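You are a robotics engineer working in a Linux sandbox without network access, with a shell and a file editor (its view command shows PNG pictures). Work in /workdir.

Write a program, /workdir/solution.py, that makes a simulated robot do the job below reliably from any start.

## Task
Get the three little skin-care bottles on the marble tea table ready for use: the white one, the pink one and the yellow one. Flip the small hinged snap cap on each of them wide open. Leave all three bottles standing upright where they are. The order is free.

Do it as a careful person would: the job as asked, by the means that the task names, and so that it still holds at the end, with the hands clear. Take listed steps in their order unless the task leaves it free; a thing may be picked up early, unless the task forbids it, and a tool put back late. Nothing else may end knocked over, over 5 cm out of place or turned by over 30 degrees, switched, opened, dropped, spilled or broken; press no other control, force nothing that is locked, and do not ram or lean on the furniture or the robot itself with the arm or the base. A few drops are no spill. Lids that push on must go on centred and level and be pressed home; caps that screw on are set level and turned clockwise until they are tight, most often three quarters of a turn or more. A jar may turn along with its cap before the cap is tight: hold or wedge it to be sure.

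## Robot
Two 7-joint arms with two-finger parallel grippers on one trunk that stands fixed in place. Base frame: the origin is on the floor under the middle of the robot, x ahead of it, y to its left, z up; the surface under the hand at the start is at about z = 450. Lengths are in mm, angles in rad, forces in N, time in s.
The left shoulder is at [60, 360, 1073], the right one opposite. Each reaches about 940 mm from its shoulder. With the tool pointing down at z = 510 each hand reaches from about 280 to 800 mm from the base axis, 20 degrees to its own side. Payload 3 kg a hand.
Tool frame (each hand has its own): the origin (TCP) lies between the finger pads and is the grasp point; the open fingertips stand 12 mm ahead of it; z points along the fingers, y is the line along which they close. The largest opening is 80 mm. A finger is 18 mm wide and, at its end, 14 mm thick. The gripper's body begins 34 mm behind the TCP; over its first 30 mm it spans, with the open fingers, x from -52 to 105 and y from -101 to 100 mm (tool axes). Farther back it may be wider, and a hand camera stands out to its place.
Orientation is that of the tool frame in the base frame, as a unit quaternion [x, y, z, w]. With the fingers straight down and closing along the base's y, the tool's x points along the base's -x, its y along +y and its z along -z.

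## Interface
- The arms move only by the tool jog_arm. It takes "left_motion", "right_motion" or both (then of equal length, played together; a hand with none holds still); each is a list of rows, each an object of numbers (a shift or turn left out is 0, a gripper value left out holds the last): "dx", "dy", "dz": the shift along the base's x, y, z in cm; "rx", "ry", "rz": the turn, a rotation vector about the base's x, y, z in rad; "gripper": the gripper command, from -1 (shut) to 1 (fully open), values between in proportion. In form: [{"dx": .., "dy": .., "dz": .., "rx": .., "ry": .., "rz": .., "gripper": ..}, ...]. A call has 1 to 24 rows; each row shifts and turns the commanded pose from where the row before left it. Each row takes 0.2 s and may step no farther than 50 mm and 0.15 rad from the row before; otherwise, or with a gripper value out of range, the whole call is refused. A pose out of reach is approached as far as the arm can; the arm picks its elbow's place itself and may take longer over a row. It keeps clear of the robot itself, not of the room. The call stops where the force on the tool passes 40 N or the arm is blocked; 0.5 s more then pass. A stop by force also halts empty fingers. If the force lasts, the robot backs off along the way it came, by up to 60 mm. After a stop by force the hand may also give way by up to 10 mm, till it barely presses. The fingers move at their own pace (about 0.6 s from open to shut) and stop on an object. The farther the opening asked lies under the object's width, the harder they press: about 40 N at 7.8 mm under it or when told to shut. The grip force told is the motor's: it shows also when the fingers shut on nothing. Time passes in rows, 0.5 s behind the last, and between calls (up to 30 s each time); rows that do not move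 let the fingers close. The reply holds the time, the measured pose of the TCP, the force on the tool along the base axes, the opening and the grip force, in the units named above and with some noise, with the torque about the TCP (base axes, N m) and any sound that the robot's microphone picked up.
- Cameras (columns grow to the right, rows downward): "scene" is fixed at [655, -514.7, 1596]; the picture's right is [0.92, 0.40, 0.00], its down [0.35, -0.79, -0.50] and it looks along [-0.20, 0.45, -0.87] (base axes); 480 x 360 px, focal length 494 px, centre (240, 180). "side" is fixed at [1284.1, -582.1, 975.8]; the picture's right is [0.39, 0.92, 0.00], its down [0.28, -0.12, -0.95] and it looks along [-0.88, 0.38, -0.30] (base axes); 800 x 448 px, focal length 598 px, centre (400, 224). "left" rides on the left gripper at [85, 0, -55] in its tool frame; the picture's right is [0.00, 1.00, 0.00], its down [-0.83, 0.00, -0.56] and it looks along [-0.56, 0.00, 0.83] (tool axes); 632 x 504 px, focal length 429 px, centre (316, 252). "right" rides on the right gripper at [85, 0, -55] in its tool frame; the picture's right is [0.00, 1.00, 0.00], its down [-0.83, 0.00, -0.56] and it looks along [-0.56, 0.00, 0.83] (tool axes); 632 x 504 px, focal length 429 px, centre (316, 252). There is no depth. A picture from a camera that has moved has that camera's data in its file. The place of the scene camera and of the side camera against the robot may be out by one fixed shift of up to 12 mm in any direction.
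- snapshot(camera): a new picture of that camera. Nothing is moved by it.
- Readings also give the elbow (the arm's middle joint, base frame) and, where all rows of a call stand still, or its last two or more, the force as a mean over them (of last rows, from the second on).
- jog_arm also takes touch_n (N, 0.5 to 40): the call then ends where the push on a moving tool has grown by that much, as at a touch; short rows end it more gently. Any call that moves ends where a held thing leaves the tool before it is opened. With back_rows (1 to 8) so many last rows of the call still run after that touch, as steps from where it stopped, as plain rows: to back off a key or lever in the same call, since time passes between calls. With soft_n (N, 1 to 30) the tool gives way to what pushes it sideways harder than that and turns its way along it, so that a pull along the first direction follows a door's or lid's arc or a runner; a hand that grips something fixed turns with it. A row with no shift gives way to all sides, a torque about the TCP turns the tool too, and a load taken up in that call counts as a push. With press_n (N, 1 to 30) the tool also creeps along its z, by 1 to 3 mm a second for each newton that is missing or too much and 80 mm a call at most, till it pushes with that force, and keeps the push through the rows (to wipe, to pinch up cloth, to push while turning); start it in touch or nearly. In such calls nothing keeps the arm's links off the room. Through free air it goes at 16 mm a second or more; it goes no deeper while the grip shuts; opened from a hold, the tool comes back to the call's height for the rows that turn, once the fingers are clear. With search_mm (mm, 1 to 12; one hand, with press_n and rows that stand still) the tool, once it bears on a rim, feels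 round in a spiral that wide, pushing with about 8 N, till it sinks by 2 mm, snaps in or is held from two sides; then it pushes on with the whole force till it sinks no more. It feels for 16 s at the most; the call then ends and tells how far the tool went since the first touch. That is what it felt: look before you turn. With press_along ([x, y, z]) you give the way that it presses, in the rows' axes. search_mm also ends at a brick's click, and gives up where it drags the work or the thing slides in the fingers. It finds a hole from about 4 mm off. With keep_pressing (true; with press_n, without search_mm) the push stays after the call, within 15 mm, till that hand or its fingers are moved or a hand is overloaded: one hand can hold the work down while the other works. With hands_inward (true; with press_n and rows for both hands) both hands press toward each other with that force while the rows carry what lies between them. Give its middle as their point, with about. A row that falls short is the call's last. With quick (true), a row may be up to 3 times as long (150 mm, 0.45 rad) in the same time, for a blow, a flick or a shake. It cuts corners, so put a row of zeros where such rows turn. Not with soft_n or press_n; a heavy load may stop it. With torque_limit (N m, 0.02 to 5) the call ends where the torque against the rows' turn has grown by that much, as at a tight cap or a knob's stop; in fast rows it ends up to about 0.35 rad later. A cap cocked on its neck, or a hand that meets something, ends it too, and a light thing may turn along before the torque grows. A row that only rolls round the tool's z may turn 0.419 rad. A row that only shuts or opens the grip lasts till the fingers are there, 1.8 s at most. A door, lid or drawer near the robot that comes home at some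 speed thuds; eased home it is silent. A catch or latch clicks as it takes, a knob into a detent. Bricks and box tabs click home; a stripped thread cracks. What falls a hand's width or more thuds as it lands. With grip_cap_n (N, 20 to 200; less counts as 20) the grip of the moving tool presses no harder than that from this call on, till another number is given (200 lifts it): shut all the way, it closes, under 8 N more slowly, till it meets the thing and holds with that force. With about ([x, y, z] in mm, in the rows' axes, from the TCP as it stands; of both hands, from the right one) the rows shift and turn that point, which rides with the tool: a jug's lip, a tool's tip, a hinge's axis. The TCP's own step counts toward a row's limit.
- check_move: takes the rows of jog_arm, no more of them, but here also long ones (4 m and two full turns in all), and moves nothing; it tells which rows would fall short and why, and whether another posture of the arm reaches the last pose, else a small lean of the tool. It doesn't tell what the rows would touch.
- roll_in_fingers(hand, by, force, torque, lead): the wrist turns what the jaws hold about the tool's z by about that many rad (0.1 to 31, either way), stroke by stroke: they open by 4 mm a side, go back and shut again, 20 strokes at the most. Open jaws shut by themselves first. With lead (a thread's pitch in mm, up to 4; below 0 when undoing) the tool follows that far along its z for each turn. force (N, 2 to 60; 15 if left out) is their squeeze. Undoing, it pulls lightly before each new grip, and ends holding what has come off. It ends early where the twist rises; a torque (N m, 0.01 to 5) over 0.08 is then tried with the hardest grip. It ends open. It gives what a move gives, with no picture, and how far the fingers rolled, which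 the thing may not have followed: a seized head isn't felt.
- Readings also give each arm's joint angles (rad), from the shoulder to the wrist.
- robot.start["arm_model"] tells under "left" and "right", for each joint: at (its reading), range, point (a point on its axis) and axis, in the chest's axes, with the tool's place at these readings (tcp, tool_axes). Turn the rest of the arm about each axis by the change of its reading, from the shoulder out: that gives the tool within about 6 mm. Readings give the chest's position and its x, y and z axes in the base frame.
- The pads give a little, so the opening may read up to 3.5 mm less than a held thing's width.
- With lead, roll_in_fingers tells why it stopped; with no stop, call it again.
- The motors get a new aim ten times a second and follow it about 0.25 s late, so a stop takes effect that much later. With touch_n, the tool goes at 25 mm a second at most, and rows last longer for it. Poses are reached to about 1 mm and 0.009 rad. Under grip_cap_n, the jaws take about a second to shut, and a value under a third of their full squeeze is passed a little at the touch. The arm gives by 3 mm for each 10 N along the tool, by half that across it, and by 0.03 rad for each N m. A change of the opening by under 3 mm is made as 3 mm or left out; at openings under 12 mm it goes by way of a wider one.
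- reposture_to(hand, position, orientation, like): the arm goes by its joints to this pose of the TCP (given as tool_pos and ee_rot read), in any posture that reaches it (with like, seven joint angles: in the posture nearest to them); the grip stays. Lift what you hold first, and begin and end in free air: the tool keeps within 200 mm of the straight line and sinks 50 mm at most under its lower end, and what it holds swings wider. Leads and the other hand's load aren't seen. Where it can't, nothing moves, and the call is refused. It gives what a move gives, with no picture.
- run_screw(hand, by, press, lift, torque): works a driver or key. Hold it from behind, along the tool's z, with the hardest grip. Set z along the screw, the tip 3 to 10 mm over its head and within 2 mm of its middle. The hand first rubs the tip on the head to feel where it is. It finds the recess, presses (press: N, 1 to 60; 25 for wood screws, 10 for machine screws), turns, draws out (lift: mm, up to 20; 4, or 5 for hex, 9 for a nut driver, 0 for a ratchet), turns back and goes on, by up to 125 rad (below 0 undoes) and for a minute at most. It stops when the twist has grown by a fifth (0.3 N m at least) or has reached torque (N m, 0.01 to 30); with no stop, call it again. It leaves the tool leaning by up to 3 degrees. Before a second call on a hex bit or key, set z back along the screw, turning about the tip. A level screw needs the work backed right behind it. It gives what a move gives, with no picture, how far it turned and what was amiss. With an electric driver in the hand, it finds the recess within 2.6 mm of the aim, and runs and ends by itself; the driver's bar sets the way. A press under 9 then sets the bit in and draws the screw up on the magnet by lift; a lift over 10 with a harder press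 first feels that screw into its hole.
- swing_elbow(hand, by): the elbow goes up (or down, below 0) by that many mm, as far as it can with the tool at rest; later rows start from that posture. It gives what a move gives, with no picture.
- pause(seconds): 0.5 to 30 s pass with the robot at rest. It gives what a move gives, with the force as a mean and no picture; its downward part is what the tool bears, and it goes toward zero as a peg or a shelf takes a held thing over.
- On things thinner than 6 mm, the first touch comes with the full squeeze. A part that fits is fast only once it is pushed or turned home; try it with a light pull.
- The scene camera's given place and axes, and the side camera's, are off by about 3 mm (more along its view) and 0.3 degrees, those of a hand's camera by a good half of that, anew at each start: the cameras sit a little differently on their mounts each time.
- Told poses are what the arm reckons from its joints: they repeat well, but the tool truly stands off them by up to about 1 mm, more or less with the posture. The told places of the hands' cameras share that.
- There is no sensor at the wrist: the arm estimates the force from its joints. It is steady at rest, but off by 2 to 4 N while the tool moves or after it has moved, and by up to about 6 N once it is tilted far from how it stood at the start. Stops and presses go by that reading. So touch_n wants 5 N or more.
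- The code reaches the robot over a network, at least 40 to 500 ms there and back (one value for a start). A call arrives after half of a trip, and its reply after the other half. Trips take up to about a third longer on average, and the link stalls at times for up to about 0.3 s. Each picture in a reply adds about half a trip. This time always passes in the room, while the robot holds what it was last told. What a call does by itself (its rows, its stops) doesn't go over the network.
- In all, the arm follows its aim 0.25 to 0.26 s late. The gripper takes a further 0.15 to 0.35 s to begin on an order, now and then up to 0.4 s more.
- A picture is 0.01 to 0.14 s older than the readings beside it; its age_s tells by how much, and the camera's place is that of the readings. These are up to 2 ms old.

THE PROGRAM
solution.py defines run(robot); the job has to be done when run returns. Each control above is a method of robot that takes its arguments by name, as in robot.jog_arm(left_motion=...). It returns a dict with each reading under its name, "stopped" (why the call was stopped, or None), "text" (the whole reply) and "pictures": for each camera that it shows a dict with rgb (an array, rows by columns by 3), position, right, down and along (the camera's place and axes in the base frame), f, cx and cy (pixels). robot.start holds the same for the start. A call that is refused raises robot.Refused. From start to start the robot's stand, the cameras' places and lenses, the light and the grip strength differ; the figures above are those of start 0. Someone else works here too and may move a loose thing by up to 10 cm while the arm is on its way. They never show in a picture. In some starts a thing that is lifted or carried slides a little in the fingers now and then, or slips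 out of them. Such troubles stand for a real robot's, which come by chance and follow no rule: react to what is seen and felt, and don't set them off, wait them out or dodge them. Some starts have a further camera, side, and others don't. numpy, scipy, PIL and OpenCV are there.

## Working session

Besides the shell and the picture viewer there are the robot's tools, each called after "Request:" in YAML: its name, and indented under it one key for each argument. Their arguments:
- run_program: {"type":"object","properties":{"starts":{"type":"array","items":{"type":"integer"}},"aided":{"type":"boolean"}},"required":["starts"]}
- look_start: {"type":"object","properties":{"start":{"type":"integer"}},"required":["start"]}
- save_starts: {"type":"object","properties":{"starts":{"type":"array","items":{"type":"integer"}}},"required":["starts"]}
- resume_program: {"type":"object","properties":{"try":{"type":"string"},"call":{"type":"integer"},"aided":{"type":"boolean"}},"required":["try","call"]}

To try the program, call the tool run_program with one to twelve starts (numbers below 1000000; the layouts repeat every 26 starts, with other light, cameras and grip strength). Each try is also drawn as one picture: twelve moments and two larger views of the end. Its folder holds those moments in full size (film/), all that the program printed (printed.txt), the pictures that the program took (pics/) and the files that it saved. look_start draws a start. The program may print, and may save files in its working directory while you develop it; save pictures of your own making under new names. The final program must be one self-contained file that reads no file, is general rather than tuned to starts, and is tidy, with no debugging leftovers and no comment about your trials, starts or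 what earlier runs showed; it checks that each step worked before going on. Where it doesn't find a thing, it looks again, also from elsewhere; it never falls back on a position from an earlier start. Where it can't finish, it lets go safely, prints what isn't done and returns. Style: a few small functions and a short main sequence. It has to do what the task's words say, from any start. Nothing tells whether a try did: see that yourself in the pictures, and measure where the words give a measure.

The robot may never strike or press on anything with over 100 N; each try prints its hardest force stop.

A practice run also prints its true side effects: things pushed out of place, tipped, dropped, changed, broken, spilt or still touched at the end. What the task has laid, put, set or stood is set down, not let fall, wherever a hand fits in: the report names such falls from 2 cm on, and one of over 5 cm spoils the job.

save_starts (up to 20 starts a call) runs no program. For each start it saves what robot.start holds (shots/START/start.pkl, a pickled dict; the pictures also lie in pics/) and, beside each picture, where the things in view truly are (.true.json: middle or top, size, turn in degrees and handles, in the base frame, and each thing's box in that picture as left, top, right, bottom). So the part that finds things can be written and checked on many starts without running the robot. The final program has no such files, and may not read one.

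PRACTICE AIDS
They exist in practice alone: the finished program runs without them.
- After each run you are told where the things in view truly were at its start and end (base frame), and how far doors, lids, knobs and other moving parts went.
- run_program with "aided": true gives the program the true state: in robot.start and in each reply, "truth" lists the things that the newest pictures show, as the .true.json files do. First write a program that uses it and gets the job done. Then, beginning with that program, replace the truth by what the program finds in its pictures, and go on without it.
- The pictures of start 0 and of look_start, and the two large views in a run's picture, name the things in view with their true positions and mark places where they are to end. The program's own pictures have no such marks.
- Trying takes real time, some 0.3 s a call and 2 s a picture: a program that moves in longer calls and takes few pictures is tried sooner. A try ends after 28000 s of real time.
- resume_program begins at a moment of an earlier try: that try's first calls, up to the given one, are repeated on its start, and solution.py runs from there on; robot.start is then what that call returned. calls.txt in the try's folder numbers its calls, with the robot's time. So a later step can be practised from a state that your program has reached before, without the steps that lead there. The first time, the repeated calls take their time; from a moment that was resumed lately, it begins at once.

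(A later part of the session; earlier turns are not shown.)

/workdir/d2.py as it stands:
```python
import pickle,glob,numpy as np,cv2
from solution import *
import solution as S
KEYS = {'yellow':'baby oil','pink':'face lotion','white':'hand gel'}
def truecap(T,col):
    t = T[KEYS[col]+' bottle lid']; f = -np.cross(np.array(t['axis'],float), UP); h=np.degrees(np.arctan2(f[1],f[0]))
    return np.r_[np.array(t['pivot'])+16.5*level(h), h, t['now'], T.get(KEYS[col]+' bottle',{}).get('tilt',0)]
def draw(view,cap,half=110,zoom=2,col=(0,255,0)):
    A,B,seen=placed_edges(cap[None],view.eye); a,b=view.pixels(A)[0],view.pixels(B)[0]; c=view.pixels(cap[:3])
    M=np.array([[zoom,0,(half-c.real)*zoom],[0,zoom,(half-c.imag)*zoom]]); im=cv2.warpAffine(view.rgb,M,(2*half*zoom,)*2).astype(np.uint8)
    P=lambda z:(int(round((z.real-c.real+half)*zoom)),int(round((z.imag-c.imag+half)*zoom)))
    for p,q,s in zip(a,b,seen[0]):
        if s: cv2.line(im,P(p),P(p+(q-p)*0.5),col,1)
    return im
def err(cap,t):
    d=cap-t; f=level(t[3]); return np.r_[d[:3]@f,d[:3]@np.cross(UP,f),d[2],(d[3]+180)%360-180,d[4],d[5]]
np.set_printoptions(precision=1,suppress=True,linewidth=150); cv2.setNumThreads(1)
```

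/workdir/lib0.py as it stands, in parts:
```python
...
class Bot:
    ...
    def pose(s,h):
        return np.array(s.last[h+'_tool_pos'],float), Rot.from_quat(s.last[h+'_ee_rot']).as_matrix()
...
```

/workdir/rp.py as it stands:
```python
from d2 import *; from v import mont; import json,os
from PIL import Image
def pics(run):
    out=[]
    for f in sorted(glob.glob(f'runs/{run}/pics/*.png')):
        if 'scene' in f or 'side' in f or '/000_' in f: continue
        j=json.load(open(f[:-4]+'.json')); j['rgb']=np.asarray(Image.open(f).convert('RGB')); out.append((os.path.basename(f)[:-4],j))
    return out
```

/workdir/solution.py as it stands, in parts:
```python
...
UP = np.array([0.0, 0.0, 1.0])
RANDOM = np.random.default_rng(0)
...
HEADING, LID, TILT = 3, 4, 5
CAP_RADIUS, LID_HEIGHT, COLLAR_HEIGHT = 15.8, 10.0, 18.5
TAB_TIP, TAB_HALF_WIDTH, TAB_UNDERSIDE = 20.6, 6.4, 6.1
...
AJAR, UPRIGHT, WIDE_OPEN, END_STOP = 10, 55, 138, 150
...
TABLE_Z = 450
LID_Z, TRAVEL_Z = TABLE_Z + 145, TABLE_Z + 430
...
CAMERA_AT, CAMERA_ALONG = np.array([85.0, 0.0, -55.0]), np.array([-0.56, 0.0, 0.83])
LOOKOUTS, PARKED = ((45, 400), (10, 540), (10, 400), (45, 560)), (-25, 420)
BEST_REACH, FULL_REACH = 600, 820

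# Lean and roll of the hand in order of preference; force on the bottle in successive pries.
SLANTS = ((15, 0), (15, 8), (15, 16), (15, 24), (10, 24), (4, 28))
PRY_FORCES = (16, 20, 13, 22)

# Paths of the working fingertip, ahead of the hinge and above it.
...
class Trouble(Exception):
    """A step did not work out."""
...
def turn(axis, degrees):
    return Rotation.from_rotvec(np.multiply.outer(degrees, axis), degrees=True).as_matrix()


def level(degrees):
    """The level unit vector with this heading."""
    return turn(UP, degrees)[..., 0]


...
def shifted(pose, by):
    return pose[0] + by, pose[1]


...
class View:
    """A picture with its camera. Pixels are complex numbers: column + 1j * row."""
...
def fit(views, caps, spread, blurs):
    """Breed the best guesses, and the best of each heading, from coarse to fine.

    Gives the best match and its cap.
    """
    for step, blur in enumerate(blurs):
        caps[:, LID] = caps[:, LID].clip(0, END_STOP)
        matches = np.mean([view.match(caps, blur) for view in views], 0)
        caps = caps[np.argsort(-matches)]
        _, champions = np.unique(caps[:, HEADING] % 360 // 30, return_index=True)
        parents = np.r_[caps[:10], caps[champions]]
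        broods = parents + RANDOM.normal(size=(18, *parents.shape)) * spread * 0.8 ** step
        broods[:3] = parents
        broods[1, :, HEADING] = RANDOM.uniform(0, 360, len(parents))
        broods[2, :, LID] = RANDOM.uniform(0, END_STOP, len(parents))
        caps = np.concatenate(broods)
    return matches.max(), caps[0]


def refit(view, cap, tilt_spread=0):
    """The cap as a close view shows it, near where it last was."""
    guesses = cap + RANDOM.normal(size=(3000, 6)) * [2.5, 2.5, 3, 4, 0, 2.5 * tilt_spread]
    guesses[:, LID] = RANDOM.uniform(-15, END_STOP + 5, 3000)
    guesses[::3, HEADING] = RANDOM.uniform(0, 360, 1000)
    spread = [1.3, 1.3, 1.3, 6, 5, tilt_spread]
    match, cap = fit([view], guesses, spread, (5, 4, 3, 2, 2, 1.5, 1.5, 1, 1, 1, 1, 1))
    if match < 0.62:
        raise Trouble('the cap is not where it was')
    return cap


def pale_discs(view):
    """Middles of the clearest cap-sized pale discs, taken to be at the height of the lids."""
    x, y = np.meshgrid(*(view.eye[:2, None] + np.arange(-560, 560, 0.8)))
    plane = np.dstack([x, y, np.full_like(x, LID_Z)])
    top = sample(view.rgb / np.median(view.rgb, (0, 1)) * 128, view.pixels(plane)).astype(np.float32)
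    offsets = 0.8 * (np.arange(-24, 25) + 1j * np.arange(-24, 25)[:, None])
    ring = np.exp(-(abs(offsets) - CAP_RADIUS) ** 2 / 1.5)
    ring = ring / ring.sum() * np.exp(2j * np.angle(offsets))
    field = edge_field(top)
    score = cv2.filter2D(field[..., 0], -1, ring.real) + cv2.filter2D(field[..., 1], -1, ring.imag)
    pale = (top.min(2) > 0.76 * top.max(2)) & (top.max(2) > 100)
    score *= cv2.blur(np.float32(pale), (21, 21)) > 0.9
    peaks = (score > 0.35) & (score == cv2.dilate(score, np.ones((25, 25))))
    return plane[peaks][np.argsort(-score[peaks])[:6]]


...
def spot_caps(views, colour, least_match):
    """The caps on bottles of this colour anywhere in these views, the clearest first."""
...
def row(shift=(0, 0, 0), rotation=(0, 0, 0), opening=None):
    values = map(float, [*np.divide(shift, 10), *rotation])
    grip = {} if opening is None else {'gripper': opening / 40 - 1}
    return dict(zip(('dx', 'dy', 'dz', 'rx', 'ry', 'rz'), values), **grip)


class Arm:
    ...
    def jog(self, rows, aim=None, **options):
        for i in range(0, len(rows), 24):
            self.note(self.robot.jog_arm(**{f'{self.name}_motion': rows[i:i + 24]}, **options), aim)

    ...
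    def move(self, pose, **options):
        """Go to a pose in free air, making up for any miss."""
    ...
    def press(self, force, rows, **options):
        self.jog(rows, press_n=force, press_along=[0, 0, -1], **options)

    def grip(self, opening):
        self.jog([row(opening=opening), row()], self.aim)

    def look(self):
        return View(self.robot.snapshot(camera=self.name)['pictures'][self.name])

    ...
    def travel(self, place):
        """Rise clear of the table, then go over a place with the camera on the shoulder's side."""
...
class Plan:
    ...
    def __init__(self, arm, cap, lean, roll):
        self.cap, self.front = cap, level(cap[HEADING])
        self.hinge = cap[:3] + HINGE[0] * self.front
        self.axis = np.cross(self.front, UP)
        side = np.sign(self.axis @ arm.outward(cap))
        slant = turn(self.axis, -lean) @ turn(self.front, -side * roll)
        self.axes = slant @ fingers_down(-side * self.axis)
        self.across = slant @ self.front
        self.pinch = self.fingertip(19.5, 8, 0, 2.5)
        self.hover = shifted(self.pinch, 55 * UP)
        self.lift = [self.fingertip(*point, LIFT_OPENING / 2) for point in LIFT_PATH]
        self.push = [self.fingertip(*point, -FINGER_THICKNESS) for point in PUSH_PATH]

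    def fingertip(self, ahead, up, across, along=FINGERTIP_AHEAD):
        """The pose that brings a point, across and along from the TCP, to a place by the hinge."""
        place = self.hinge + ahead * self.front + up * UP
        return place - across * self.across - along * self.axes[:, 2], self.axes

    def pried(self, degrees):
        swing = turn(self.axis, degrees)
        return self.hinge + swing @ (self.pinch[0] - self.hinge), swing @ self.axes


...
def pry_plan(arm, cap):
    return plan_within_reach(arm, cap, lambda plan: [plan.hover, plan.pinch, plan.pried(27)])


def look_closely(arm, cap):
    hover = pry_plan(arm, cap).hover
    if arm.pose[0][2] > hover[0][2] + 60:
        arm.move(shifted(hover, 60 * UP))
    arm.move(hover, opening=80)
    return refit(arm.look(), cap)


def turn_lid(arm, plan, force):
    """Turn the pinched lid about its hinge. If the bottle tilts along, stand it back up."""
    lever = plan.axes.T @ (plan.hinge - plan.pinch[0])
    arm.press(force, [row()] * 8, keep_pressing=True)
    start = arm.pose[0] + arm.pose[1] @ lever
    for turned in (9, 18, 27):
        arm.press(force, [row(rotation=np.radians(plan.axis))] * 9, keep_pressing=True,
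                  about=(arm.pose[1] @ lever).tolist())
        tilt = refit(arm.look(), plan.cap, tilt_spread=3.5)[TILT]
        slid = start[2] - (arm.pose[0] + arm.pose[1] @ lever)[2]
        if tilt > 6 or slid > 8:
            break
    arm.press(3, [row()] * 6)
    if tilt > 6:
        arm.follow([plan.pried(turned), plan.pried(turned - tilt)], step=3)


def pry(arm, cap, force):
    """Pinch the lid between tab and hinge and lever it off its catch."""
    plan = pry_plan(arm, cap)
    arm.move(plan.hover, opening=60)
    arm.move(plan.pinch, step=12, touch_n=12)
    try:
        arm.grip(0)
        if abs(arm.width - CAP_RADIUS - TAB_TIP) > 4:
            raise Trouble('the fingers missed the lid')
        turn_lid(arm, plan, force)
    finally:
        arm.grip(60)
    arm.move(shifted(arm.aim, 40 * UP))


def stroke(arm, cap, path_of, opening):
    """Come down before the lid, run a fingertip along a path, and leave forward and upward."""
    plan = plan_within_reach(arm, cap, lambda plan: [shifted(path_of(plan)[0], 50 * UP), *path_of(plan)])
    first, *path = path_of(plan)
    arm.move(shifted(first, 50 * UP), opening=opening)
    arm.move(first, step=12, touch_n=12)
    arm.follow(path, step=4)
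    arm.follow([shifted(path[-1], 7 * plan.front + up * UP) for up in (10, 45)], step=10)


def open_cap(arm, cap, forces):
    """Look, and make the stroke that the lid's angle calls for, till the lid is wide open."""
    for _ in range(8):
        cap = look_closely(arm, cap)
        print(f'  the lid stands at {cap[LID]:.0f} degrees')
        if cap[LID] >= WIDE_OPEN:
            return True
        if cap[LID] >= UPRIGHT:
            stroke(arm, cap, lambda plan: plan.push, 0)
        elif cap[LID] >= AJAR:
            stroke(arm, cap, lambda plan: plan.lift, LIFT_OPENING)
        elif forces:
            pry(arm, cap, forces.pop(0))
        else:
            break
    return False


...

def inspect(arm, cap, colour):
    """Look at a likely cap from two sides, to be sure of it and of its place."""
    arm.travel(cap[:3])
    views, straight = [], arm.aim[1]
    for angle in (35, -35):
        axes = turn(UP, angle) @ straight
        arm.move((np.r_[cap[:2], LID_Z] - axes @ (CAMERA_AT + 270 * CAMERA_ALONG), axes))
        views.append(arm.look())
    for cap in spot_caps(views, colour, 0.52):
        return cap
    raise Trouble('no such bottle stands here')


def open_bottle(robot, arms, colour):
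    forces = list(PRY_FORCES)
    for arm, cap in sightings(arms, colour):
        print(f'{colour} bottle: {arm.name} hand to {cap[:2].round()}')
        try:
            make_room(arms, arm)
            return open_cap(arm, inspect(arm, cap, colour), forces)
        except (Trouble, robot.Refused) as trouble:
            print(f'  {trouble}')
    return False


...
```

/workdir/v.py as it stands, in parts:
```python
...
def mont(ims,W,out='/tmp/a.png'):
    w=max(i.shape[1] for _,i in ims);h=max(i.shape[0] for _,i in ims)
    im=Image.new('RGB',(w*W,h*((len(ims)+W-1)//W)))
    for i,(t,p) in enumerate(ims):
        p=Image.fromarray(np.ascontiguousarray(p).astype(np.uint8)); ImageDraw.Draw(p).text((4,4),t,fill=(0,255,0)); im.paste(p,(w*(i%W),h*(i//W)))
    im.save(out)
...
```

View /tmp/a.png

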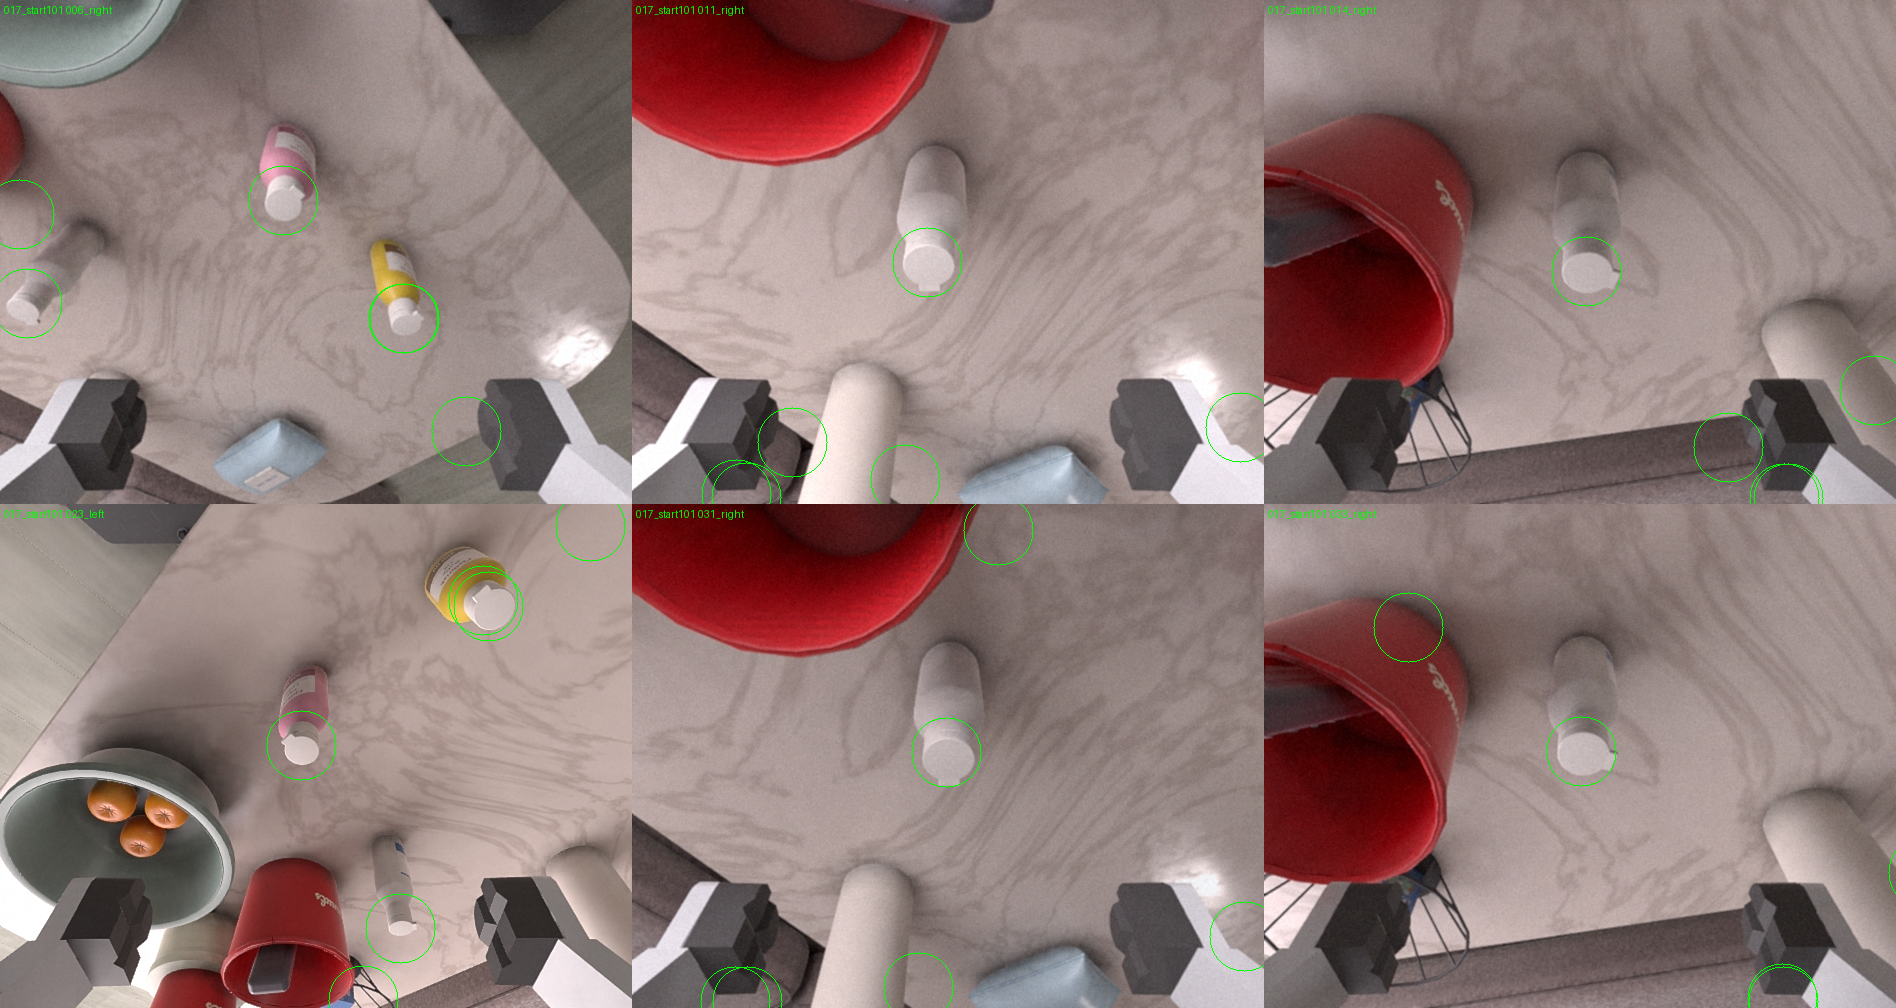

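```bash
cd /workdir && cp solution.py sol_v1.py && python - <<'E'
s=open('solution.py').read()
def sub(a,b):
    global s
    assert s.count(a)==1,(a,s.count(a)); s=s.replace(a,b)
a=s.index("def refit("); b=s.index("def pale_discs")
s=s[:a]+'''def fit_near(view, cap, tilt_spread):
    guesses = cap + RANDOM.normal(size=(3000, 6)) * [2.5, 2.5, 3, 4, 0, 2.5 * tilt_spread]
    guesses[:, LID] = RANDOM.uniform(-15, END_STOP + 5, 3000)
    guesses[::3, HEADING] = RANDOM.uniform(0, 360, 1000)
    spread = [1.3, 1.3, 1.3, 6, 5, tilt_spread]
    return fit([view], guesses, spread, (5, 4, 3, 2, 2, 1.5, 1.5, 1, 1, 1, 1, 1))


def see_again(view, cap, least_match):
    """The cap of a standing bottle as a close view shows it, near where it last was."""
    match, cap = fit_near(view, cap, 0)
    if match < least_match:
        raise Trouble('the cap is not where it was')
    return cap


def bottle_tilt(view, cap):
    """How far the bottle has tilted about its lid's hinge; 0 if standing fits the view as well."""
    standing, _ = fit_near(view, cap, 0)
    tilted, cap = fit_near(view, cap, 3.5)
    return cap[TILT] if tilted > standing else 0


'''+s[b:]
a=s.index("def turn_lid("); b=s.index("def stroke(")
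s=s[:a]+'''def turn_lid(arm, plan, force):
    """Turn the pinched lid about its hinge, unless the pads slide down or the bottle tilts along."""
    arm.press(force, [row()] * 8, keep_pressing=True)
    lowest = (arm.pose[0] + plan.to_hinge(arm))[2] - 8
    for stage in range(3):
        arm.press(force, [row(rotation=np.radians(plan.axis))] * (PRY_ANGLE // 3),
                  about=plan.to_hinge(arm).tolist(), keep_pressing=True)
        if (arm.pose[0] + plan.to_hinge(arm))[2] < lowest:
            break
        if stage == 1 and bottle_tilt(arm.look(), plan.cap) > TILT_LIMIT:
            break
    arm.press(3, [row()] * 6)


def stand_upright(arm, plan):
    """If the held bottle is tilted, ease its foot off the table and swing it back."""
    tilt = bottle_tilt(arm.look(), plan.cap)
    if tilt > TILT_LIMIT:
        rise = 2 + (plan.hinge[2] - TABLE_Z) * (1 - np.cos(np.radians(tilt)))
        swing = [row(rotation=np.radians(-tilt / 8 * plan.axis))] * 8
        arm.jog([row(rise * UP), *swing], about=plan.to_hinge(arm).tolist())


def pry(arm, cap, force, deeper):
    """Pinch the lid between tab and hinge and lever it off its catch."""
    plan = pry_plan(arm, np.r_[cap[:3] - deeper * UP, cap[3:]])
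    arm.move(plan.hover, opening=60)
    arm.move(plan.pinch, step=12, touch_n=12)
    try:
        arm.grip(0)
        if abs(arm.width - CAP_RADIUS - TAB_TIP) > 4:
            raise Trouble('the fingers missed the lid')
        turn_lid(arm, plan, force)
        stand_upright(arm, plan)
    finally:
        arm.grip(60)
    arm.move(shifted(arm.aim, 40 * UP))


'''+s[b:]
sub('''    def pried(self, degrees):
        swing = turn(self.axis, degrees)
        return self.hinge + swing @ (self.pinch[0] - self.hinge), swing @ self.axes
''','''    def to_hinge(self, arm):
        """From the TCP to the hinge, while the arm holds the lid."""
        return arm.pose[1] @ self.axes.T @ (self.hinge - self.pinch[0])
''')
sub('''        self.pinch = self.fingertip(19.5, 8, 0, 2.5)
''','''        self.pinch = self.fingertip(19.5, 8, 0, 3)
        swing = turn(self.axis, PRY_ANGLE)
        self.pried = self.hinge + swing @ (self.pinch[0] - self.hinge), swing @ self.axes
''')
sub("plan.pried(27)]","plan.pried]")
sub("return refit(arm.look(), cap)","return see_again(arm.look(), cap, 0.6)")
sub('''# Lean and roll of the hand in order of preference; force on the bottle in successive pries.
SLANTS = ((15, 0), (15, 8), (15, 16), (15, 24), (10, 24), (4, 28))
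PRY_FORCES = (16, 20, 13, 22)
''','''# Lean and roll of the hand, in order of preference.
SLANTS = ((15, 0), (15, 8), (15, 16), (15, 24), (10, 24), (4, 28))

# One pry after another: the force on the bottle, and how much deeper the lid is taken.
PRIES = ((16, 0), (20, 2), (13, -2), (22, 0))
PRY_ANGLE, TILT_LIMIT = 27, 6
''')
sub("def open_cap(arm, cap, forces):","def open_cap(arm, cap, pries):")
sub('''        elif forces:
            pry(arm, cap, forces.pop(0))''','''        elif pries:
            pry(arm, cap, *pries.pop(0))''')
sub("forces = list(PRY_FORCES)","pries = list(PRIES)")
sub("colour), forces)","colour), pries)")
sub("600, 820","600, 790")
a=s.index("def inspect("); b=s.index("def open_bottle(")
s=s[:a]+'''def look_down_at(arm, place, axes, distance):
    arm.move((place - axes @ (CAMERA_AT + distance * CAMERA_ALONG), axes))
    return arm.look()


def inspect(arm, cap, colour):
    """Look at a likely cap from two sides and then from nearer, to be sure of it."""
    place = np.r_[cap[:2], LID_Z]
    arm.travel(place)
    axes = arm.aim[1]
    views = [look_down_at(arm, place, turn(UP, angle) @ axes, 275) for angle in (35, -35)]
    caps = spot_caps(views, colour, 0.42)
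    if not caps:
        raise Trouble('no such bottle stands here')
    return see_again(look_down_at(arm, caps[0][:3] + LID_HEIGHT * UP, axes, 200), caps[0], 0.5)


'''+s[b:]
open('solution.py','w').write(s)
E
cat > t11.py <<'E'
from d2 import *; import sys
from multiprocessing import Pool
def one(f):
    rng=np.random.default_rng(1); R=[]; last={}
    for tag,arm,pic,T,*_ in pickle.load(open(f,'rb')):
        col=tag.split()[0]
        if 'hover' in tag: last[col]=truecap(T,col)
        if 'held' in tag:
            t=truecap(T,col); prior=last[col].copy(); prior[:3]+=rng.normal(size=3)*1.3
            R.append(('held',f,tag,t[4:],bottle_tilt(View(pic),prior)))
        elif 'high' in tag or 'inspect1' in tag:
            t=truecap(T,col); prior=t.copy(); prior[:3]+=rng.normal(size=3)*3; prior[3]=rng.uniform(0,360)
            m,c=fit_near(View(pic),prior,0); R.append(('high',f,tag,t[4:],err(c,t),m))
    return R
R=sum(Pool(2).map(one,sorted(glob.glob('runs/%s/log.pkl'%sys.argv[1]))),[])
for r in R:
    if r[0]=='held' and (r[3][1]>4.5 or r[4]>3.5): print(*r)
    if r[0]=='high' and (abs(r[4][3])>6 or r[5]<.65 or abs(r[4][:3]).max()>6): print(*r)
print(len([r for r in R if r[0]=='held']),len([r for r in R if r[0]=='high']))
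E
export OMP_NUM_THREADS=1 OPENBLAS_NUM_THREADS=1; time python t11.py '01[236]_*'
```

```text
high runs/012_start1/log.pkl yellow high up [67.5  0. ] [ -0.3   2.2   8.7 -88.1 -45.8   0. ] 0.9235771930661745
high runs/012_start1/log.pkl pink high up [62.3  0. ] [ -0.4  -2.8  -4.  -93.9 -40.2   0. ] 0.9814420020527198
high runs/016_start10/log.pkl white high shut [-0.  0.] [  -1.    -3.2    2.1 -110.    23.1    0. ] 0.7440987933128972
held runs/016_start11/log.pkl yellow held8 [0.1 5. ] 4.883623897125169
held runs/016_start11/log.pkl yellow held12 [0.1 9. ] 8.241523069279436
held runs/016_start11/log.pkl yellow heldback [-0.  7.] 6.965665103326587
held runs/016_start11/log.pkl yellow held12 [0.1 7. ] 6.766087282466928
held runs/016_start11/log.pkl yellow held16 [ 0.1 11. ] 10.519114794424704
held runs/016_start11/log.pkl yellow heldback [-0.  7.] 6.065038879674252
high runs/016_start11/log.pkl white inspect1 [-0.  0.] [  2.7  -3.3  -0.3 -61.8  26.2   0. ] 0.6774714731879224
109 92
real	2m50.366s
user	4m54.244s
sys	0m11.579s
```

```bash
cd /workdir && python - <<'E'
s=open('solution.py').read()
def sub(a,b):
    global s
    assert s.count(a)==1,(a,s.count(a)); s=s.replace(a,b)
sub('''        _, champions = np.unique(caps[:, HEADING] % 360 // 30, return_index=True)
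        parents = np.r_[caps[:10], caps[champions]]
        broods = parents + RANDOM.normal(size=(18, *parents.shape)) * spread * 0.8 ** step
''','''        kinds = caps[:, HEADING] % 360 // 40 + 9 * np.digitize(caps[:, LID], (AJAR, UPRIGHT))
        parents = np.r_[caps[:10], caps[np.unique(kinds, return_index=True)[1]]]
        broods = parents + RANDOM.normal(size=(18, *parents.shape)) * spread * 0.8 ** step
''')
sub('''    """Breed the best guesses, and the best of each heading, from coarse to fine.

    Gives the best match and its cap.
    """''','''    """Breed the best guesses, and the best of each kind, from coarse to fine; gives match and cap."""''')
open('solution.py','w').write(s)
E
export OMP_NUM_THREADS=1 OPENBLAS_NUM_THREADS=1; time python t11.py '01[236]_*'; time python t6x.py 2>/dev/null; sed -i 's/try: c=refit(v,prior,3.5\*(.held. in tag))/try: c=see_again(v,prior,0.6)/' t6.py; time python t6.py '01[236]_*' hover
```

```text
held runs/012_start1/log.pkl white held1 [7.5 0. ] 5.99950479894046
high runs/012_start5/log.pkl pink high open [147.4   0. ] [   0.3   -1.    -1.1  101.5 -126.9    0. ] 1.0734860150714014
held runs/016_start11/log.pkl yellow held8 [0.1 5. ] 3.158917272920567
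held runs/016_start11/log.pkl yellow held12 [0.1 9. ] 8.328563191471595
held runs/016_start11/log.pkl yellow heldback [-0.  7.] 5.904085565063917
held runs/016_start11/log.pkl yellow held12 [0.1 7. ] 6.184482763671078
held runs/016_start11/log.pkl yellow held16 [ 0.1 11. ] 10.012936211292843
held runs/016_start11/log.pkl yellow heldback [-0.  7.] 6.0392721182309215
high runs/016_start11/log.pkl white inspect1 [-0.  0.] [  1.2  -1.2   4.3 -62.1  26.    0. ] 0.6852979969424834
held runs/016_start13/log.pkl yellow held24 [20.6  2. ] 3.890838624906722
held runs/016_start14/log.pkl pink held24 [15.9  2. ] 3.5553056606992612
high runs/016_start16/log.pkl white high shut [-0.  0.] [  -1.8   -4.    -0.7 -104.7   21.3    0. ] 0.7180370535908696
109 92
165 1.3939771189834131
[[ -4.4  -2.1  -9.7 -84.2  -6.5   0. ]
 [ -3.   -1.5  -2.   -1.9  -0.1   0. ]
 [ -0.3   0.5   0.3  -0.3   0.    0. ]
 [  2.4   2.3   1.9   1.    0.8   0. ]
 [  3.2   2.8   3.8   2.2   1.9   0. ]]
[0.72, 0.9, 1.07]
016_start13 white hover ajar [25.9  0. ] [26.1  0. ] [-4.1  0.  -1.8 -0.6  0.2  0. ] 1.06 [-0.4  0.9  0.8 -3.9  0.   0. ]
016_start13 white hover shut [-0.  0.] [0.7 0. ] [-4.4  0.7 -0.5  1.   0.7  0. ] 0.92 [ -0.2   1.6   2.3 167.    0.    0. ]
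016_start15 yellow hover shut [-0.  0.] [0.8 0. ] [  1.6   2.8  -9.7 -84.2   0.8   0. ] 0.72 [  8.1   5.7  -0.5 -12.5   0.    0. ]
016_start16 white hover ajar [23.9  0. ] [17.4  0. ] [ -0.1   1.7   3.8 -44.1  -6.5   0. ] 0.76 [  0.6   2.3   2.7 -69.9   0.    0. ]
real	3m56.417s
user	6m49.307s
sys	0m15.504s

real	0m0.052s
user	0m0.019s
sys	0m0.010s

real	2m15.842s
user	3m43.579s
sys	0m8.667s
```

```bash
cd /workdir && python - <<'E'
s=open('solution.py').read()
def sub(a,b):
    global s
    assert s.count(a)==1,(a,s.count(a)); s=s.replace(a,b)
sub('''        kinds = caps[:, HEADING] % 360 // 40 + 9 * np.digitize(caps[:, LID], (AJAR, UPRIGHT))
        parents = np.r_[caps[:10], caps[np.unique(kinds, return_index=True)[1]]]
''','''        _, best_by_heading = np.unique(caps[:, HEADING] % 360 // 30, return_index=True)
        parents = np.r_[caps[:10], caps[best_by_heading]]
''')
sub('''    """Breed the best guesses, and the best of each kind, from coarse to fine; gives match and cap."""''','''    """Breed the best of these guesses, from coarse to fine; gives the best match and its cap."""''')
a=s.index("def see_again("); b=s.index("def bottle_tilt")
s=s[:a]+s[b:]
sub('''def fit_near(view, cap, tilt_spread):
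''','''def fit_near(view, cap, tilt_spread=0):
    """Fit a cap in a close view, near where it last was."""
''')
sub("standing, _ = fit_near(view, cap, 0)","standing, _ = fit_near(view, cap)")
sub("tilted, cap = fit_near(view, cap, 3.5)","tilted, cap = fit_near(view, cap, tilt_spread=3.5)")
a=s.index("def look_closely("); b=s.index("def turn_lid")
s=s[:a]+'''def look_closely(arm, cap, higher=0):
    """Look at a standing bottle's cap along its hinge, till two looks agree on place and heading."""
    for _ in range(4):
        arm.move(shifted(pry_plan(arm, cap).hover, higher * UP), opening=80)
        last = cap
        match, cap = fit_near(arm.look(), last)
        if match < 0.55:
            break
        if norm(cap[:3] - last[:3]) < 6 and level(cap[HEADING]) @ level(last[HEADING]) > 0.98:
            return cap
    raise Trouble('the cap is not where it was')


'''+s[b:]
a=s.index("def look_down_at("); b=s.index("def open_bottle(")
s=s[:a]+'''def inspect(arm, cap, colour):
    """Look at a likely cap from two sides and then from nearer, to be sure of it."""
    place, views = np.r_[cap[:2], LID_Z], []
    arm.travel(place)
    for axes in turn(UP, (35, -35)) @ arm.aim[1]:
        arm.move((place - axes @ (CAMERA_AT + 275 * CAMERA_ALONG), axes))
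        views.append(arm.look())
    caps = spot_caps(views, colour, 0.42)
    if not caps:
        raise Trouble('no such bottle stands here')
    return look_closely(arm, caps[0], higher=60)


'''+s[b:]
sub("27, 6\n","27, 7\n")
open('solution.py','w').write(s)
E
python -c "import solution"
```

```text
(no output)
```

Request:
run_program:
  starts: [103,104,105,106,107,108]

```text
start 103: the program ran to its end; ended at 308 s after 153 calls; force stops 0; side effects: none; picture: runs/018_start103/film.png
truly, at the start (base frame, mm): hand gel bottle lid middle [715.0, -140.0, 593.0], turned to -0.0 degrees (shut 0.0, open 150.0); face lotion bottle lid middle [429.0, -30.0, 593.0], turned to -0.0 degrees (shut 0.0, open 150.0); baby oil bottle lid middle [449.0, 170.0, 583.0], turned to -0.0 degrees (shut 0.0, open 150.0); remote control middle [641.0, -293.0, 565.0], turned 145.0 degrees; snack tub middle [665.0, -535.0, 618.0], turned 145.0 degrees; snack tub middle [680.0, -320.0, 530.0], turned 145.0 degrees; food tub lid middle [665.0, -535.0, 542.0], turned 145.0 degrees; fruit bowl middle [395.0, -330.0, 509.0], turned 145.0 degrees; hand gel bottle middle [715.0, -140.0, 519.0], turned 145.0 degrees; mandarin middle [421.0, -366.0, 477.0], turned -130.0 degrees; baby oil bottle middle [450.0, 170.0, 514.0], turned -90.0 degrees; mandarin middle [415.0, -290.0, 477.0], turned -80.0 degrees; food tub middle [665.0, -535.0, 497.0], turned 145.0 degrees; mandarin middle [353.0, -335.0, 477.0], turned 180.0 degrees
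truly, at the end (base frame, mm): hand gel bottle lid middle [696.0, -167.0, 593.0], turned to 150.0 degrees (shut 0.0, open 150.0); face lotion bottle lid middle [464.0, -31.0, 593.0], turned to 150.0 degrees (shut 0.0, open 150.0); baby oil bottle lid middle [484.0, 170.0, 583.0], turned to 150.0 degrees (shut 0.0, open 150.0); snack tub middle [665.0, -535.0, 618.0], turned 145.0 degrees; water flask cap middle [790.0, -650.0, 730.0], turned 145.0 degrees; food tub lid middle [665.0, -535.0, 542.0], turned 145.0 degrees; fruit bowl middle [395.0, -330.0, 509.0], turned 145.0 degrees; mandarin middle [421.0, -366.0, 477.0], turned -130.0 degrees; remote control middle [641.0, -293.0, 565.0], turned 145.0 degrees
truly, parts that move: hand gel bottle lid turns from 0 (shut) to 150 (open) degrees: -0 at the start, -0 to 150 on the way, 150 at the end; face lotion bottle lid turns from 0 (shut) to 150 (open) degrees: -0 at the start, -0 to 150 on the way, 150 at the end; baby oil bottle lid turns from 0 (shut) to 150 (open) degrees: -0 at the start, -0 to 150 on the way, 150 at the end
white bottle: right hand to [ 698. -139.]
  the lid stands at 0 degrees
  the lid stands at 27 degrees
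  the lid stands at 65 degrees
  the lid stands at 150 degrees
pink bottle: left hand to [429. -31.]
  the lid stands at 0 degrees
  the lid stands at 27 degrees
  the lid stands at 68 degrees
  the lid stands at 150 degrees
yellow bottle: right hand to [451. 173.]
  the lid stands at 1 degrees
  the lid stands at 26 degrees
  the lid stands at 70 degrees
  the lid stands at 149 degrees
All three caps are wide open.

start 104: the program ran to its end; ended at 347 s after 182 calls; force stops 0; side effects: none; picture: runs/018_start104/film.png
truly, at the start (base frame, mm): hand gel bottle lid middle [715.0, -190.0, 593.0], turned to -0.0 degrees (shut 0.0, open 150.0); face lotion bottle lid middle [429.0, -80.0, 593.0], turned to -0.0 degrees (shut 0.0, open 150.0); baby oil bottle lid middle [449.0, 120.0, 583.0], turned to -0.0 degrees (shut 0.0, open 150.0); remote control middle [641.0, -343.0, 565.0], turned 145.0 degrees; snack tub middle [680.0, -370.0, 530.0], turned 145.0 degrees; snack tub middle [665.0, -585.0, 618.0], turned 145.0 degrees; fruit bowl middle [395.0, -380.0, 509.0], turned 145.0 degrees; mandarin middle [421.0, -416.0, 477.0], turned -130.0 degrees; hand gel bottle middle [715.0, -190.0, 519.0], turned 145.0 degrees; food tub lid middle [665.0, -585.0, 542.0], turned 145.0 degrees; baby oil bottle middle [450.0, 120.0, 514.0], turned -90.0 degrees; food tub middle [665.0, -585.0, 497.0], turned 145.0 degrees; face lotion bottle middle [430.0, -80.0, 519.0], turned -90.0 degrees; water flask cap middle [790.0, -700.0, 730.0], turned 145.0 degrees
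truly, at the end (base frame, mm): hand gel bottle lid middle [696.0, -218.0, 594.0], turned to 146.9 degrees (shut 0.0, open 150.0); face lotion bottle lid middle [464.0, -81.0, 594.0], turned to 145.6 degrees (shut 0.0, open 150.0); baby oil bottle lid middle [484.0, 120.0, 584.0], turned to 145.7 degrees (shut 0.0, open 150.0); snack tub middle [665.0, -585.0, 618.0], turned 145.0 degrees; food tub lid middle [665.0, -585.0, 542.0], turned 145.0 degrees; water flask cap middle [790.0, -700.0, 730.0], turned 145.0 degrees; fruit bowl middle [395.0, -380.0, 509.0], turned 145.0 degrees; remote control middle [641.0, -343.0, 565.0], turned 145.0 degrees; mandarin middle [421.0, -416.0, 477.0], turned -130.0 degrees; mandarin middle [353.0, -385.0, 477.0], turned 180.0 degrees
truly, parts that move: hand gel bottle lid turns from 0 (shut) to 150 (open) degrees: -0 at the start, -0 to 146.9 on the way, 146.9 at the end; face lotion bottle lid turns from 0 (shut) to 150 (open) degrees: -0 at the start, -0 to 145.6 on the way, 145.6 at the end; baby oil bottle lid turns from 0 (shut) to 150 (open) degrees: -0 at the start, -0 to 145.7 on the way, 145.7 at the end
white bottle: right hand to [332. 316.]
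  no such bottle stands here
white bottle: left hand to [332. 316.]
  no such bottle stands here
white bottle: right hand to [ 714. -189.]
  the lid stands at 0 degrees
  the lid stands at 26 degrees
  the lid stands at 65 degrees
  the lid stands at 146 degrees
pink bottle: left hand to [429. -82.]
  the lid stands at 0 degrees
  the lid stands at 20 degrees
  the lid stands at 64 degrees
  the lid stands at 147 degrees
yellow bottle: right hand to [453. 120.]
  the lid stands at 0 degrees
  the lid stands at 32 degrees
  the lid stands at 65 degrees
  the lid stands at 146 degrees
All three caps are wide open.

start 105: the program ran to its end; ended at 342 s after 195 calls; force stops 0; side effects: none; picture: runs/018_start105/film.png
truly, at the start (base frame, mm): hand gel bottle lid middle [715.0, -90.0, 593.0], turned to -0.0 degrees (shut 0.0, open 150.0); face lotion bottle lid middle [429.0, 20.0, 593.0], turned to -0.0 degrees (shut 0.0, open 150.0); baby oil bottle lid middle [449.0, 220.0, 583.0], turned to -0.0 degrees (shut 0.0, open 150.0); remote control middle [641.0, -243.0, 565.0], turned 145.0 degrees; baby oil bottle middle [450.0, 220.0, 514.0], turned -90.0 degrees; snack tub middle [680.0, -270.0, 530.0], turned 145.0 degrees; snack tub middle [665.0, -485.0, 618.0], turned 145.0 degrees; fruit bowl middle [395.0, -280.0, 509.0], turned 145.0 degrees; mandarin middle [415.0, -240.0, 477.0], turned -80.0 degrees; mandarin middle [421.0, -316.0, 477.0], turned -130.0 degrees; hand gel bottle middle [715.0, -90.0, 519.0], turned 145.0 degrees; food tub lid middle [665.0, -485.0, 542.0], turned 145.0 degrees; mandarin middle [353.0, -285.0, 477.0], turned 180.0 degrees; face lotion bottle middle [430.0, 20.0, 519.0], turned -90.0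 degrees; wipes pack middle [900.0, 400.0, 487.0], turned 180.0 degrees
truly, at the end (base frame, mm): hand gel bottle lid middle [695.0, -117.0, 593.0], turned to 150.0 degrees (shut 0.0, open 150.0); face lotion bottle lid middle [464.0, 20.0, 594.0], turned to 147.8 degrees (shut 0.0, open 150.0); baby oil bottle lid middle [483.0, 221.0, 584.0], turned to 147.0 degrees (shut 0.0, open 150.0); snack tub middle [665.0, -485.0, 618.0], turned 145.0 degrees; water flask cap middle [790.0, -600.0, 730.0], turned 145.0 degrees; food tub lid middle [665.0, -485.0, 542.0], turned 145.0 degrees
truly, parts that move: hand gel bottle lid turns from 0 (shut) to 150 (open) degrees: -0 at the start, -0 to 150 on the way, 150 at the end; face lotion bottle lid turns from 0 (shut) to 150 (open) degrees: -0 at the start, -0 to 147.8 on the way, 147.8 at the end; baby oil bottle lid turns from 0 (shut) to 150 (open) degrees: -0 at the start, -0 to 147 on the way, 147 at the end
white bottle: right hand to [697. -96.]
  the cap is not where it was
white bottle: left hand to [697. -96.]
  the lid stands at 0 degrees
  the lid stands at 20 degrees
  the lid stands at 70 degrees
  the lid stands at 150 degrees
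pink bottle: right hand to [424.  11.]
  the lid stands at 1 degrees
  the lid stands at 36 degrees
  the lid stands at 67 degrees
  the lid stands at 146 degrees
yellow bottle: right hand to [451. 219.]
  the lid stands at 1 degrees
  the lid stands at 27 degrees
  the lid stands at 67 degrees
  the lid stands at 146 degrees
All three caps are wide open.

start 106: the program ran to its end; ended at 436 s after 242 calls; force stops 0; side effects: none; picture: runs/018_start106/film.png
truly, at the start (base frame, mm): hand gel bottle lid middle [715.0, -139.0, 593.0], turned to -0.0 degrees (shut 0.0, open 150.0); face lotion bottle lid middle [429.0, -30.0, 593.0], turned to -0.0 degrees (shut 0.0, open 150.0); baby oil bottle lid middle [449.0, 170.0, 583.0], turned to -0.0 degrees (shut 0.0, open 150.0); remote control middle [641.0, -293.0, 565.0], turned 145.0 degrees; baby oil bottle middle [450.0, 170.0, 514.0], turned -90.0 degrees; snack tub middle [680.0, -320.0, 530.0], turned 145.0 degrees; snack tub middle [665.0, -535.0, 618.0], turned 145.0 degrees; fruit bowl middle [395.0, -330.0, 509.0], turned 145.0 degrees; food tub lid middle [665.0, -535.0, 542.0], turned 145.0 degrees; hand gel bottle middle [715.0, -140.0, 519.0], turned 145.0 degrees; mandarin middle [353.0, -335.0, 477.0], turned -180.0 degrees; face lotion bottle middle [430.0, -30.0, 519.0], turned -90.0 degrees; wipes pack middle [900.0, 350.0, 487.0], turned 180.0 degrees; food tub middle [665.0, -535.0, 497.0], turned 145.0 degrees
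truly, at the end (base frame, mm): hand gel bottle lid middle [715.0, -139.0, 593.0], turned to -0.0 degrees (shut 0.0, open 150.0); face lotion bottle lid middle [464.0, -31.0, 594.0], turned to 146.6 degrees (shut 0.0, open 150.0); baby oil bottle lid middle [483.0, 170.0, 584.0], turned to 146.8 degrees (shut 0.0, open 150.0); snack tub middle [665.0, -535.0, 618.0], turned 145.0 degrees; water flask cap middle [790.0, -650.0, 730.0], turned 145.0 degrees; food tub lid middle [665.0, -535.0, 542.0], turned 145.0 degrees; fruit bowl middle [395.0, -330.0, 509.0], turned 145.0 degrees; mandarin middle [421.0, -366.0, 477.0], turned -130.0 degrees; remote control middle [641.0, -293.0, 565.0], turned 145.0 degrees
truly, parts that move: hand gel bottle lid turns from 0 (shut) to 150 (open) degrees: -0 at the start, -0 to -0 on the way, -0 at the end; face lotion bottle lid turns from 0 (shut) to 150 (open) degrees: -0 at the start, -0 to 146.6 on the way, 146.6 at the end; baby oil bottle lid turns from 0 (shut) to 150 (open) degrees: -0 at the start, -0 to 146.8 on the way, 146.8 at the end
white bottle: right hand to [ 695. -141.]
  the cap is not where it was
white bottle: right hand to [ 709. -137.]
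  the cap is not where it was
white bottle: right hand to [ 837. -475.]
  the cap is out of reach
white bottle: right hand to [ 697. -146.]
  the cap is not where it was
white bottle: left hand to [490. 429.]
  no such bottle stands here
white bottle: right hand to [ 704. -134.]
  the cap is not where it was
pink bottle: left hand to [424. -33.]
  the lid stands at 1 degrees
  the lid stands at 25 degrees
  the lid stands at 65 degrees
  the lid stands at 147 degrees
yellow bottle: right hand to [445. 166.]
  the lid stands at 1 degrees
  the lid stands at 32 degrees
  the lid stands at 64 degrees
  the lid stands at 146 degrees
Not done: the cap of each of ['white']

start 107: the program ran to its end; ended at 337 s after 187 calls; force stops 0; side effects: none; picture: runs/018_start107/film.png
truly, at the start (base frame, mm): hand gel bottle lid middle [715.0, -189.0, 593.0], turned to -0.0 degrees (shut 0.0, open 150.0); face lotion bottle lid middle [429.0, -80.0, 593.0], turned to -0.0 degrees (shut 0.0, open 150.0); baby oil bottle lid middle [449.0, 120.0, 583.0], turned to -0.0 degrees (shut 0.0, open 150.0); remote control middle [641.0, -343.0, 565.0], turned 145.0 degrees; baby oil bottle middle [450.0, 120.0, 514.0], turned -90.0 degrees; fruit bowl middle [395.0, -380.0, 509.0], turned 145.0 degrees; mandarin middle [415.0, -340.0, 477.0], turned -80.0 degrees; snack tub middle [680.0, -370.0, 530.0], turned 145.0 degrees; mandarin middle [421.0, -416.0, 477.0], turned -130.0 degrees; mandarin middle [353.0, -385.0, 477.0], turned -180.0 degrees; face lotion bottle middle [430.0, -80.0, 519.0], turned -90.0 degrees; snack tub middle [665.0, -585.0, 618.0], turned 145.0 degrees; hand gel bottle middle [715.0, -190.0, 519.0], turned 145.0 degrees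; food tub lid middle [665.0, -585.0, 542.0], turned 145.0 degrees
truly, at the end (base frame, mm): hand gel bottle lid middle [695.0, -218.0, 593.0], turned to 150.0 degrees (shut 0.0, open 150.0); face lotion bottle lid middle [464.0, -80.0, 594.0], turned to 147.4 degrees (shut 0.0, open 150.0); baby oil bottle lid middle [484.0, 120.0, 583.0], turned to 150.0 degrees (shut 0.0, open 150.0); snack tub middle [665.0, -585.0, 618.0], turned 145.0 degrees; food tub lid middle [665.0, -585.0, 542.0], turned 145.0 degrees; water flask cap middle [790.0, -700.0, 730.0], turned 145.0 degrees; fruit bowl middle [395.0, -380.0, 509.0], turned 145.0 degrees; remote control middle [641.0, -343.0, 565.0], turned 145.0 degrees; mandarin middle [421.0, -416.0, 477.0], turned -130.0 degrees; mandarin middle [353.0, -385.0, 477.0], turned -180.0 degrees
truly, parts that move: hand gel bottle lid turns from 0 (shut) to 150 (open) degrees: -0 at the start, -0 to 150 on the way, 150 at the end; face lotion bottle lid turns from 0 (shut) to 150 (open) degrees: -0 at the start, -0 to 147.4 on the way, 147.4 at the end; baby oil bottle lid turns from 0 (shut) to 150 (open) degrees: -0 at the start, -0 to 150 on the way, 150 at the end
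white bottle: right hand to [769. -59.]
  no such bottle stands here
white bottle: left hand to [ 263. -228.]
  the cap is out of reach
white bottle: right hand to [ 263. -228.]
  the arm fell short
white bottle: right hand to [ 734. -207.]
  the lid stands at 0 degrees
  the lid stands at 21 degrees
  the lid stands at 69 degrees
  the lid stands at 149 degrees
pink bottle: left hand to [428. -84.]
  the lid stands at 0 degrees
  the lid stands at 27 degrees
  the lid stands at 62 degrees
  the lid stands at 147 degrees
yellow bottle: right hand to [448. 114.]
  the lid stands at 0 degrees
  the lid stands at 20 degrees
  the lid stands at 70 degrees
  the lid stands at 149 degrees
All three caps are wide open.

start 108: the program ran to its end; ended at 257 s after 157 calls; force stops 0; side effects: none; picture: runs/018_start108/film.png
truly, at the start (base frame, mm): hand gel bottle lid middle [715.0, -90.0, 593.0], turned to -0.0 degrees (shut 0.0, open 150.0); face lotion bottle lid middle [429.0, 20.0, 593.0], turned to -0.0 degrees (shut 0.0, open 150.0); baby oil bottle lid middle [449.0, 220.0, 583.0], turned to -0.0 degrees (shut 0.0, open 150.0); remote control middle [641.0, -243.0, 565.0], turned 145.0 degrees; baby oil bottle middle [450.0, 220.0, 514.0], turned -90.0 degrees; face lotion bottle middle [430.0, 20.0, 519.0], turned -90.0 degrees; fruit bowl middle [395.0, -280.0, 509.0], turned 145.0 degrees; snack tub middle [680.0, -270.0, 530.0], turned 145.0 degrees; mandarin middle [415.0, -240.0, 477.0], turned -80.0 degrees; hand gel bottle middle [715.0, -90.0, 519.0], turned 145.0 degrees; mandarin middle [421.0, -316.0, 477.0], turned -130.0 degrees; mandarin middle [353.0, -285.0, 477.0], turned 180.0 degrees; snack tub middle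 [665.0, -485.0, 618.0], turned 145.0 degrees; wipes pack middle [900.0, 400.0, 487.0], turned 180.0 degrees
truly, at the end (base frame, mm): hand gel bottle lid middle [696.0, -118.0, 593.0], turned to 150.0 degrees (shut 0.0, open 150.0); face lotion bottle lid middle [464.0, 20.0, 593.0], turned to 150.0 degrees (shut 0.0, open 150.0); baby oil bottle lid middle [484.0, 220.0, 583.0], turned to 150.0 degrees (shut 0.0, open 150.0); snack tub middle [665.0, -485.0, 618.0], turned 145.0 degrees; water flask cap middle [790.0, -600.0, 730.0], turned 145.0 degrees; food tub lid middle [665.0, -485.0, 542.0], turned 145.0 degrees
truly, parts that move: hand gel bottle lid turns from 0 (shut) to 150 (open) degrees: -0 at the start, -0 to 150 on the way, 150 at the end; face lotion bottle lid turns from 0 (shut) to 150 (open) degrees: -0 at the start, -0 to 150 on the way, 150 at the end; baby oil bottle lid turns from 0 (shut) to 150 (open) degrees: -0 at the start, -0 to 150 on the way, 150 at the end
white bottle: right hand to [717. -94.]
  the lid stands at 1 degrees
  the lid stands at 28 degrees
  the lid stands at 68 degrees
  the lid stands at 150 degrees
pink bottle: right hand to [431.  16.]
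  the lid stands at 0 degrees
  the lid stands at 30 degrees
  the lid stands at 71 degrees
  the lid stands at 149 degrees
yellow bottle: right hand to [452. 214.]
  the lid stands at 1 degrees
  the lid stands at 30 degrees
  the lid stands at 75 degrees
  the lid stands at 149 degrees
All three caps are wide open.
```

```bash
cd /workdir && python - <<'E'
from rp import *
P=pics('018_start106'); print([n for n,_ in P])
mont([(n,j['rgb']) for n,j in P[:12]],4)
E
```

```text
['006_right', '011_right', '014_right', '018_right', '022_right', '025_right', '029_right', '036_left', '044_right', '046_right', '050_right', '054_right', '057_right', '061_right', '065_right', '070_right', '073_right', '086_left', '092_right', '097_right', '099_right', '103_right', '106_right', '111_right', '114_right', '120_left', '126_right', '133_left', '136_left', '140_left', '147_right', '149_right', '153_right', '156_right', '159_right', '163_right', '166_right', '173_left', '175_left', '180_left', '183_left', '186_left', '195_left', '198_left', '205_left', '213_left', '222_left', '228_right', '232_right', '234_right', '238_right', '241_right', '244_right', '253_right', '256_right', '262_right', '271_right', '279_right']
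```

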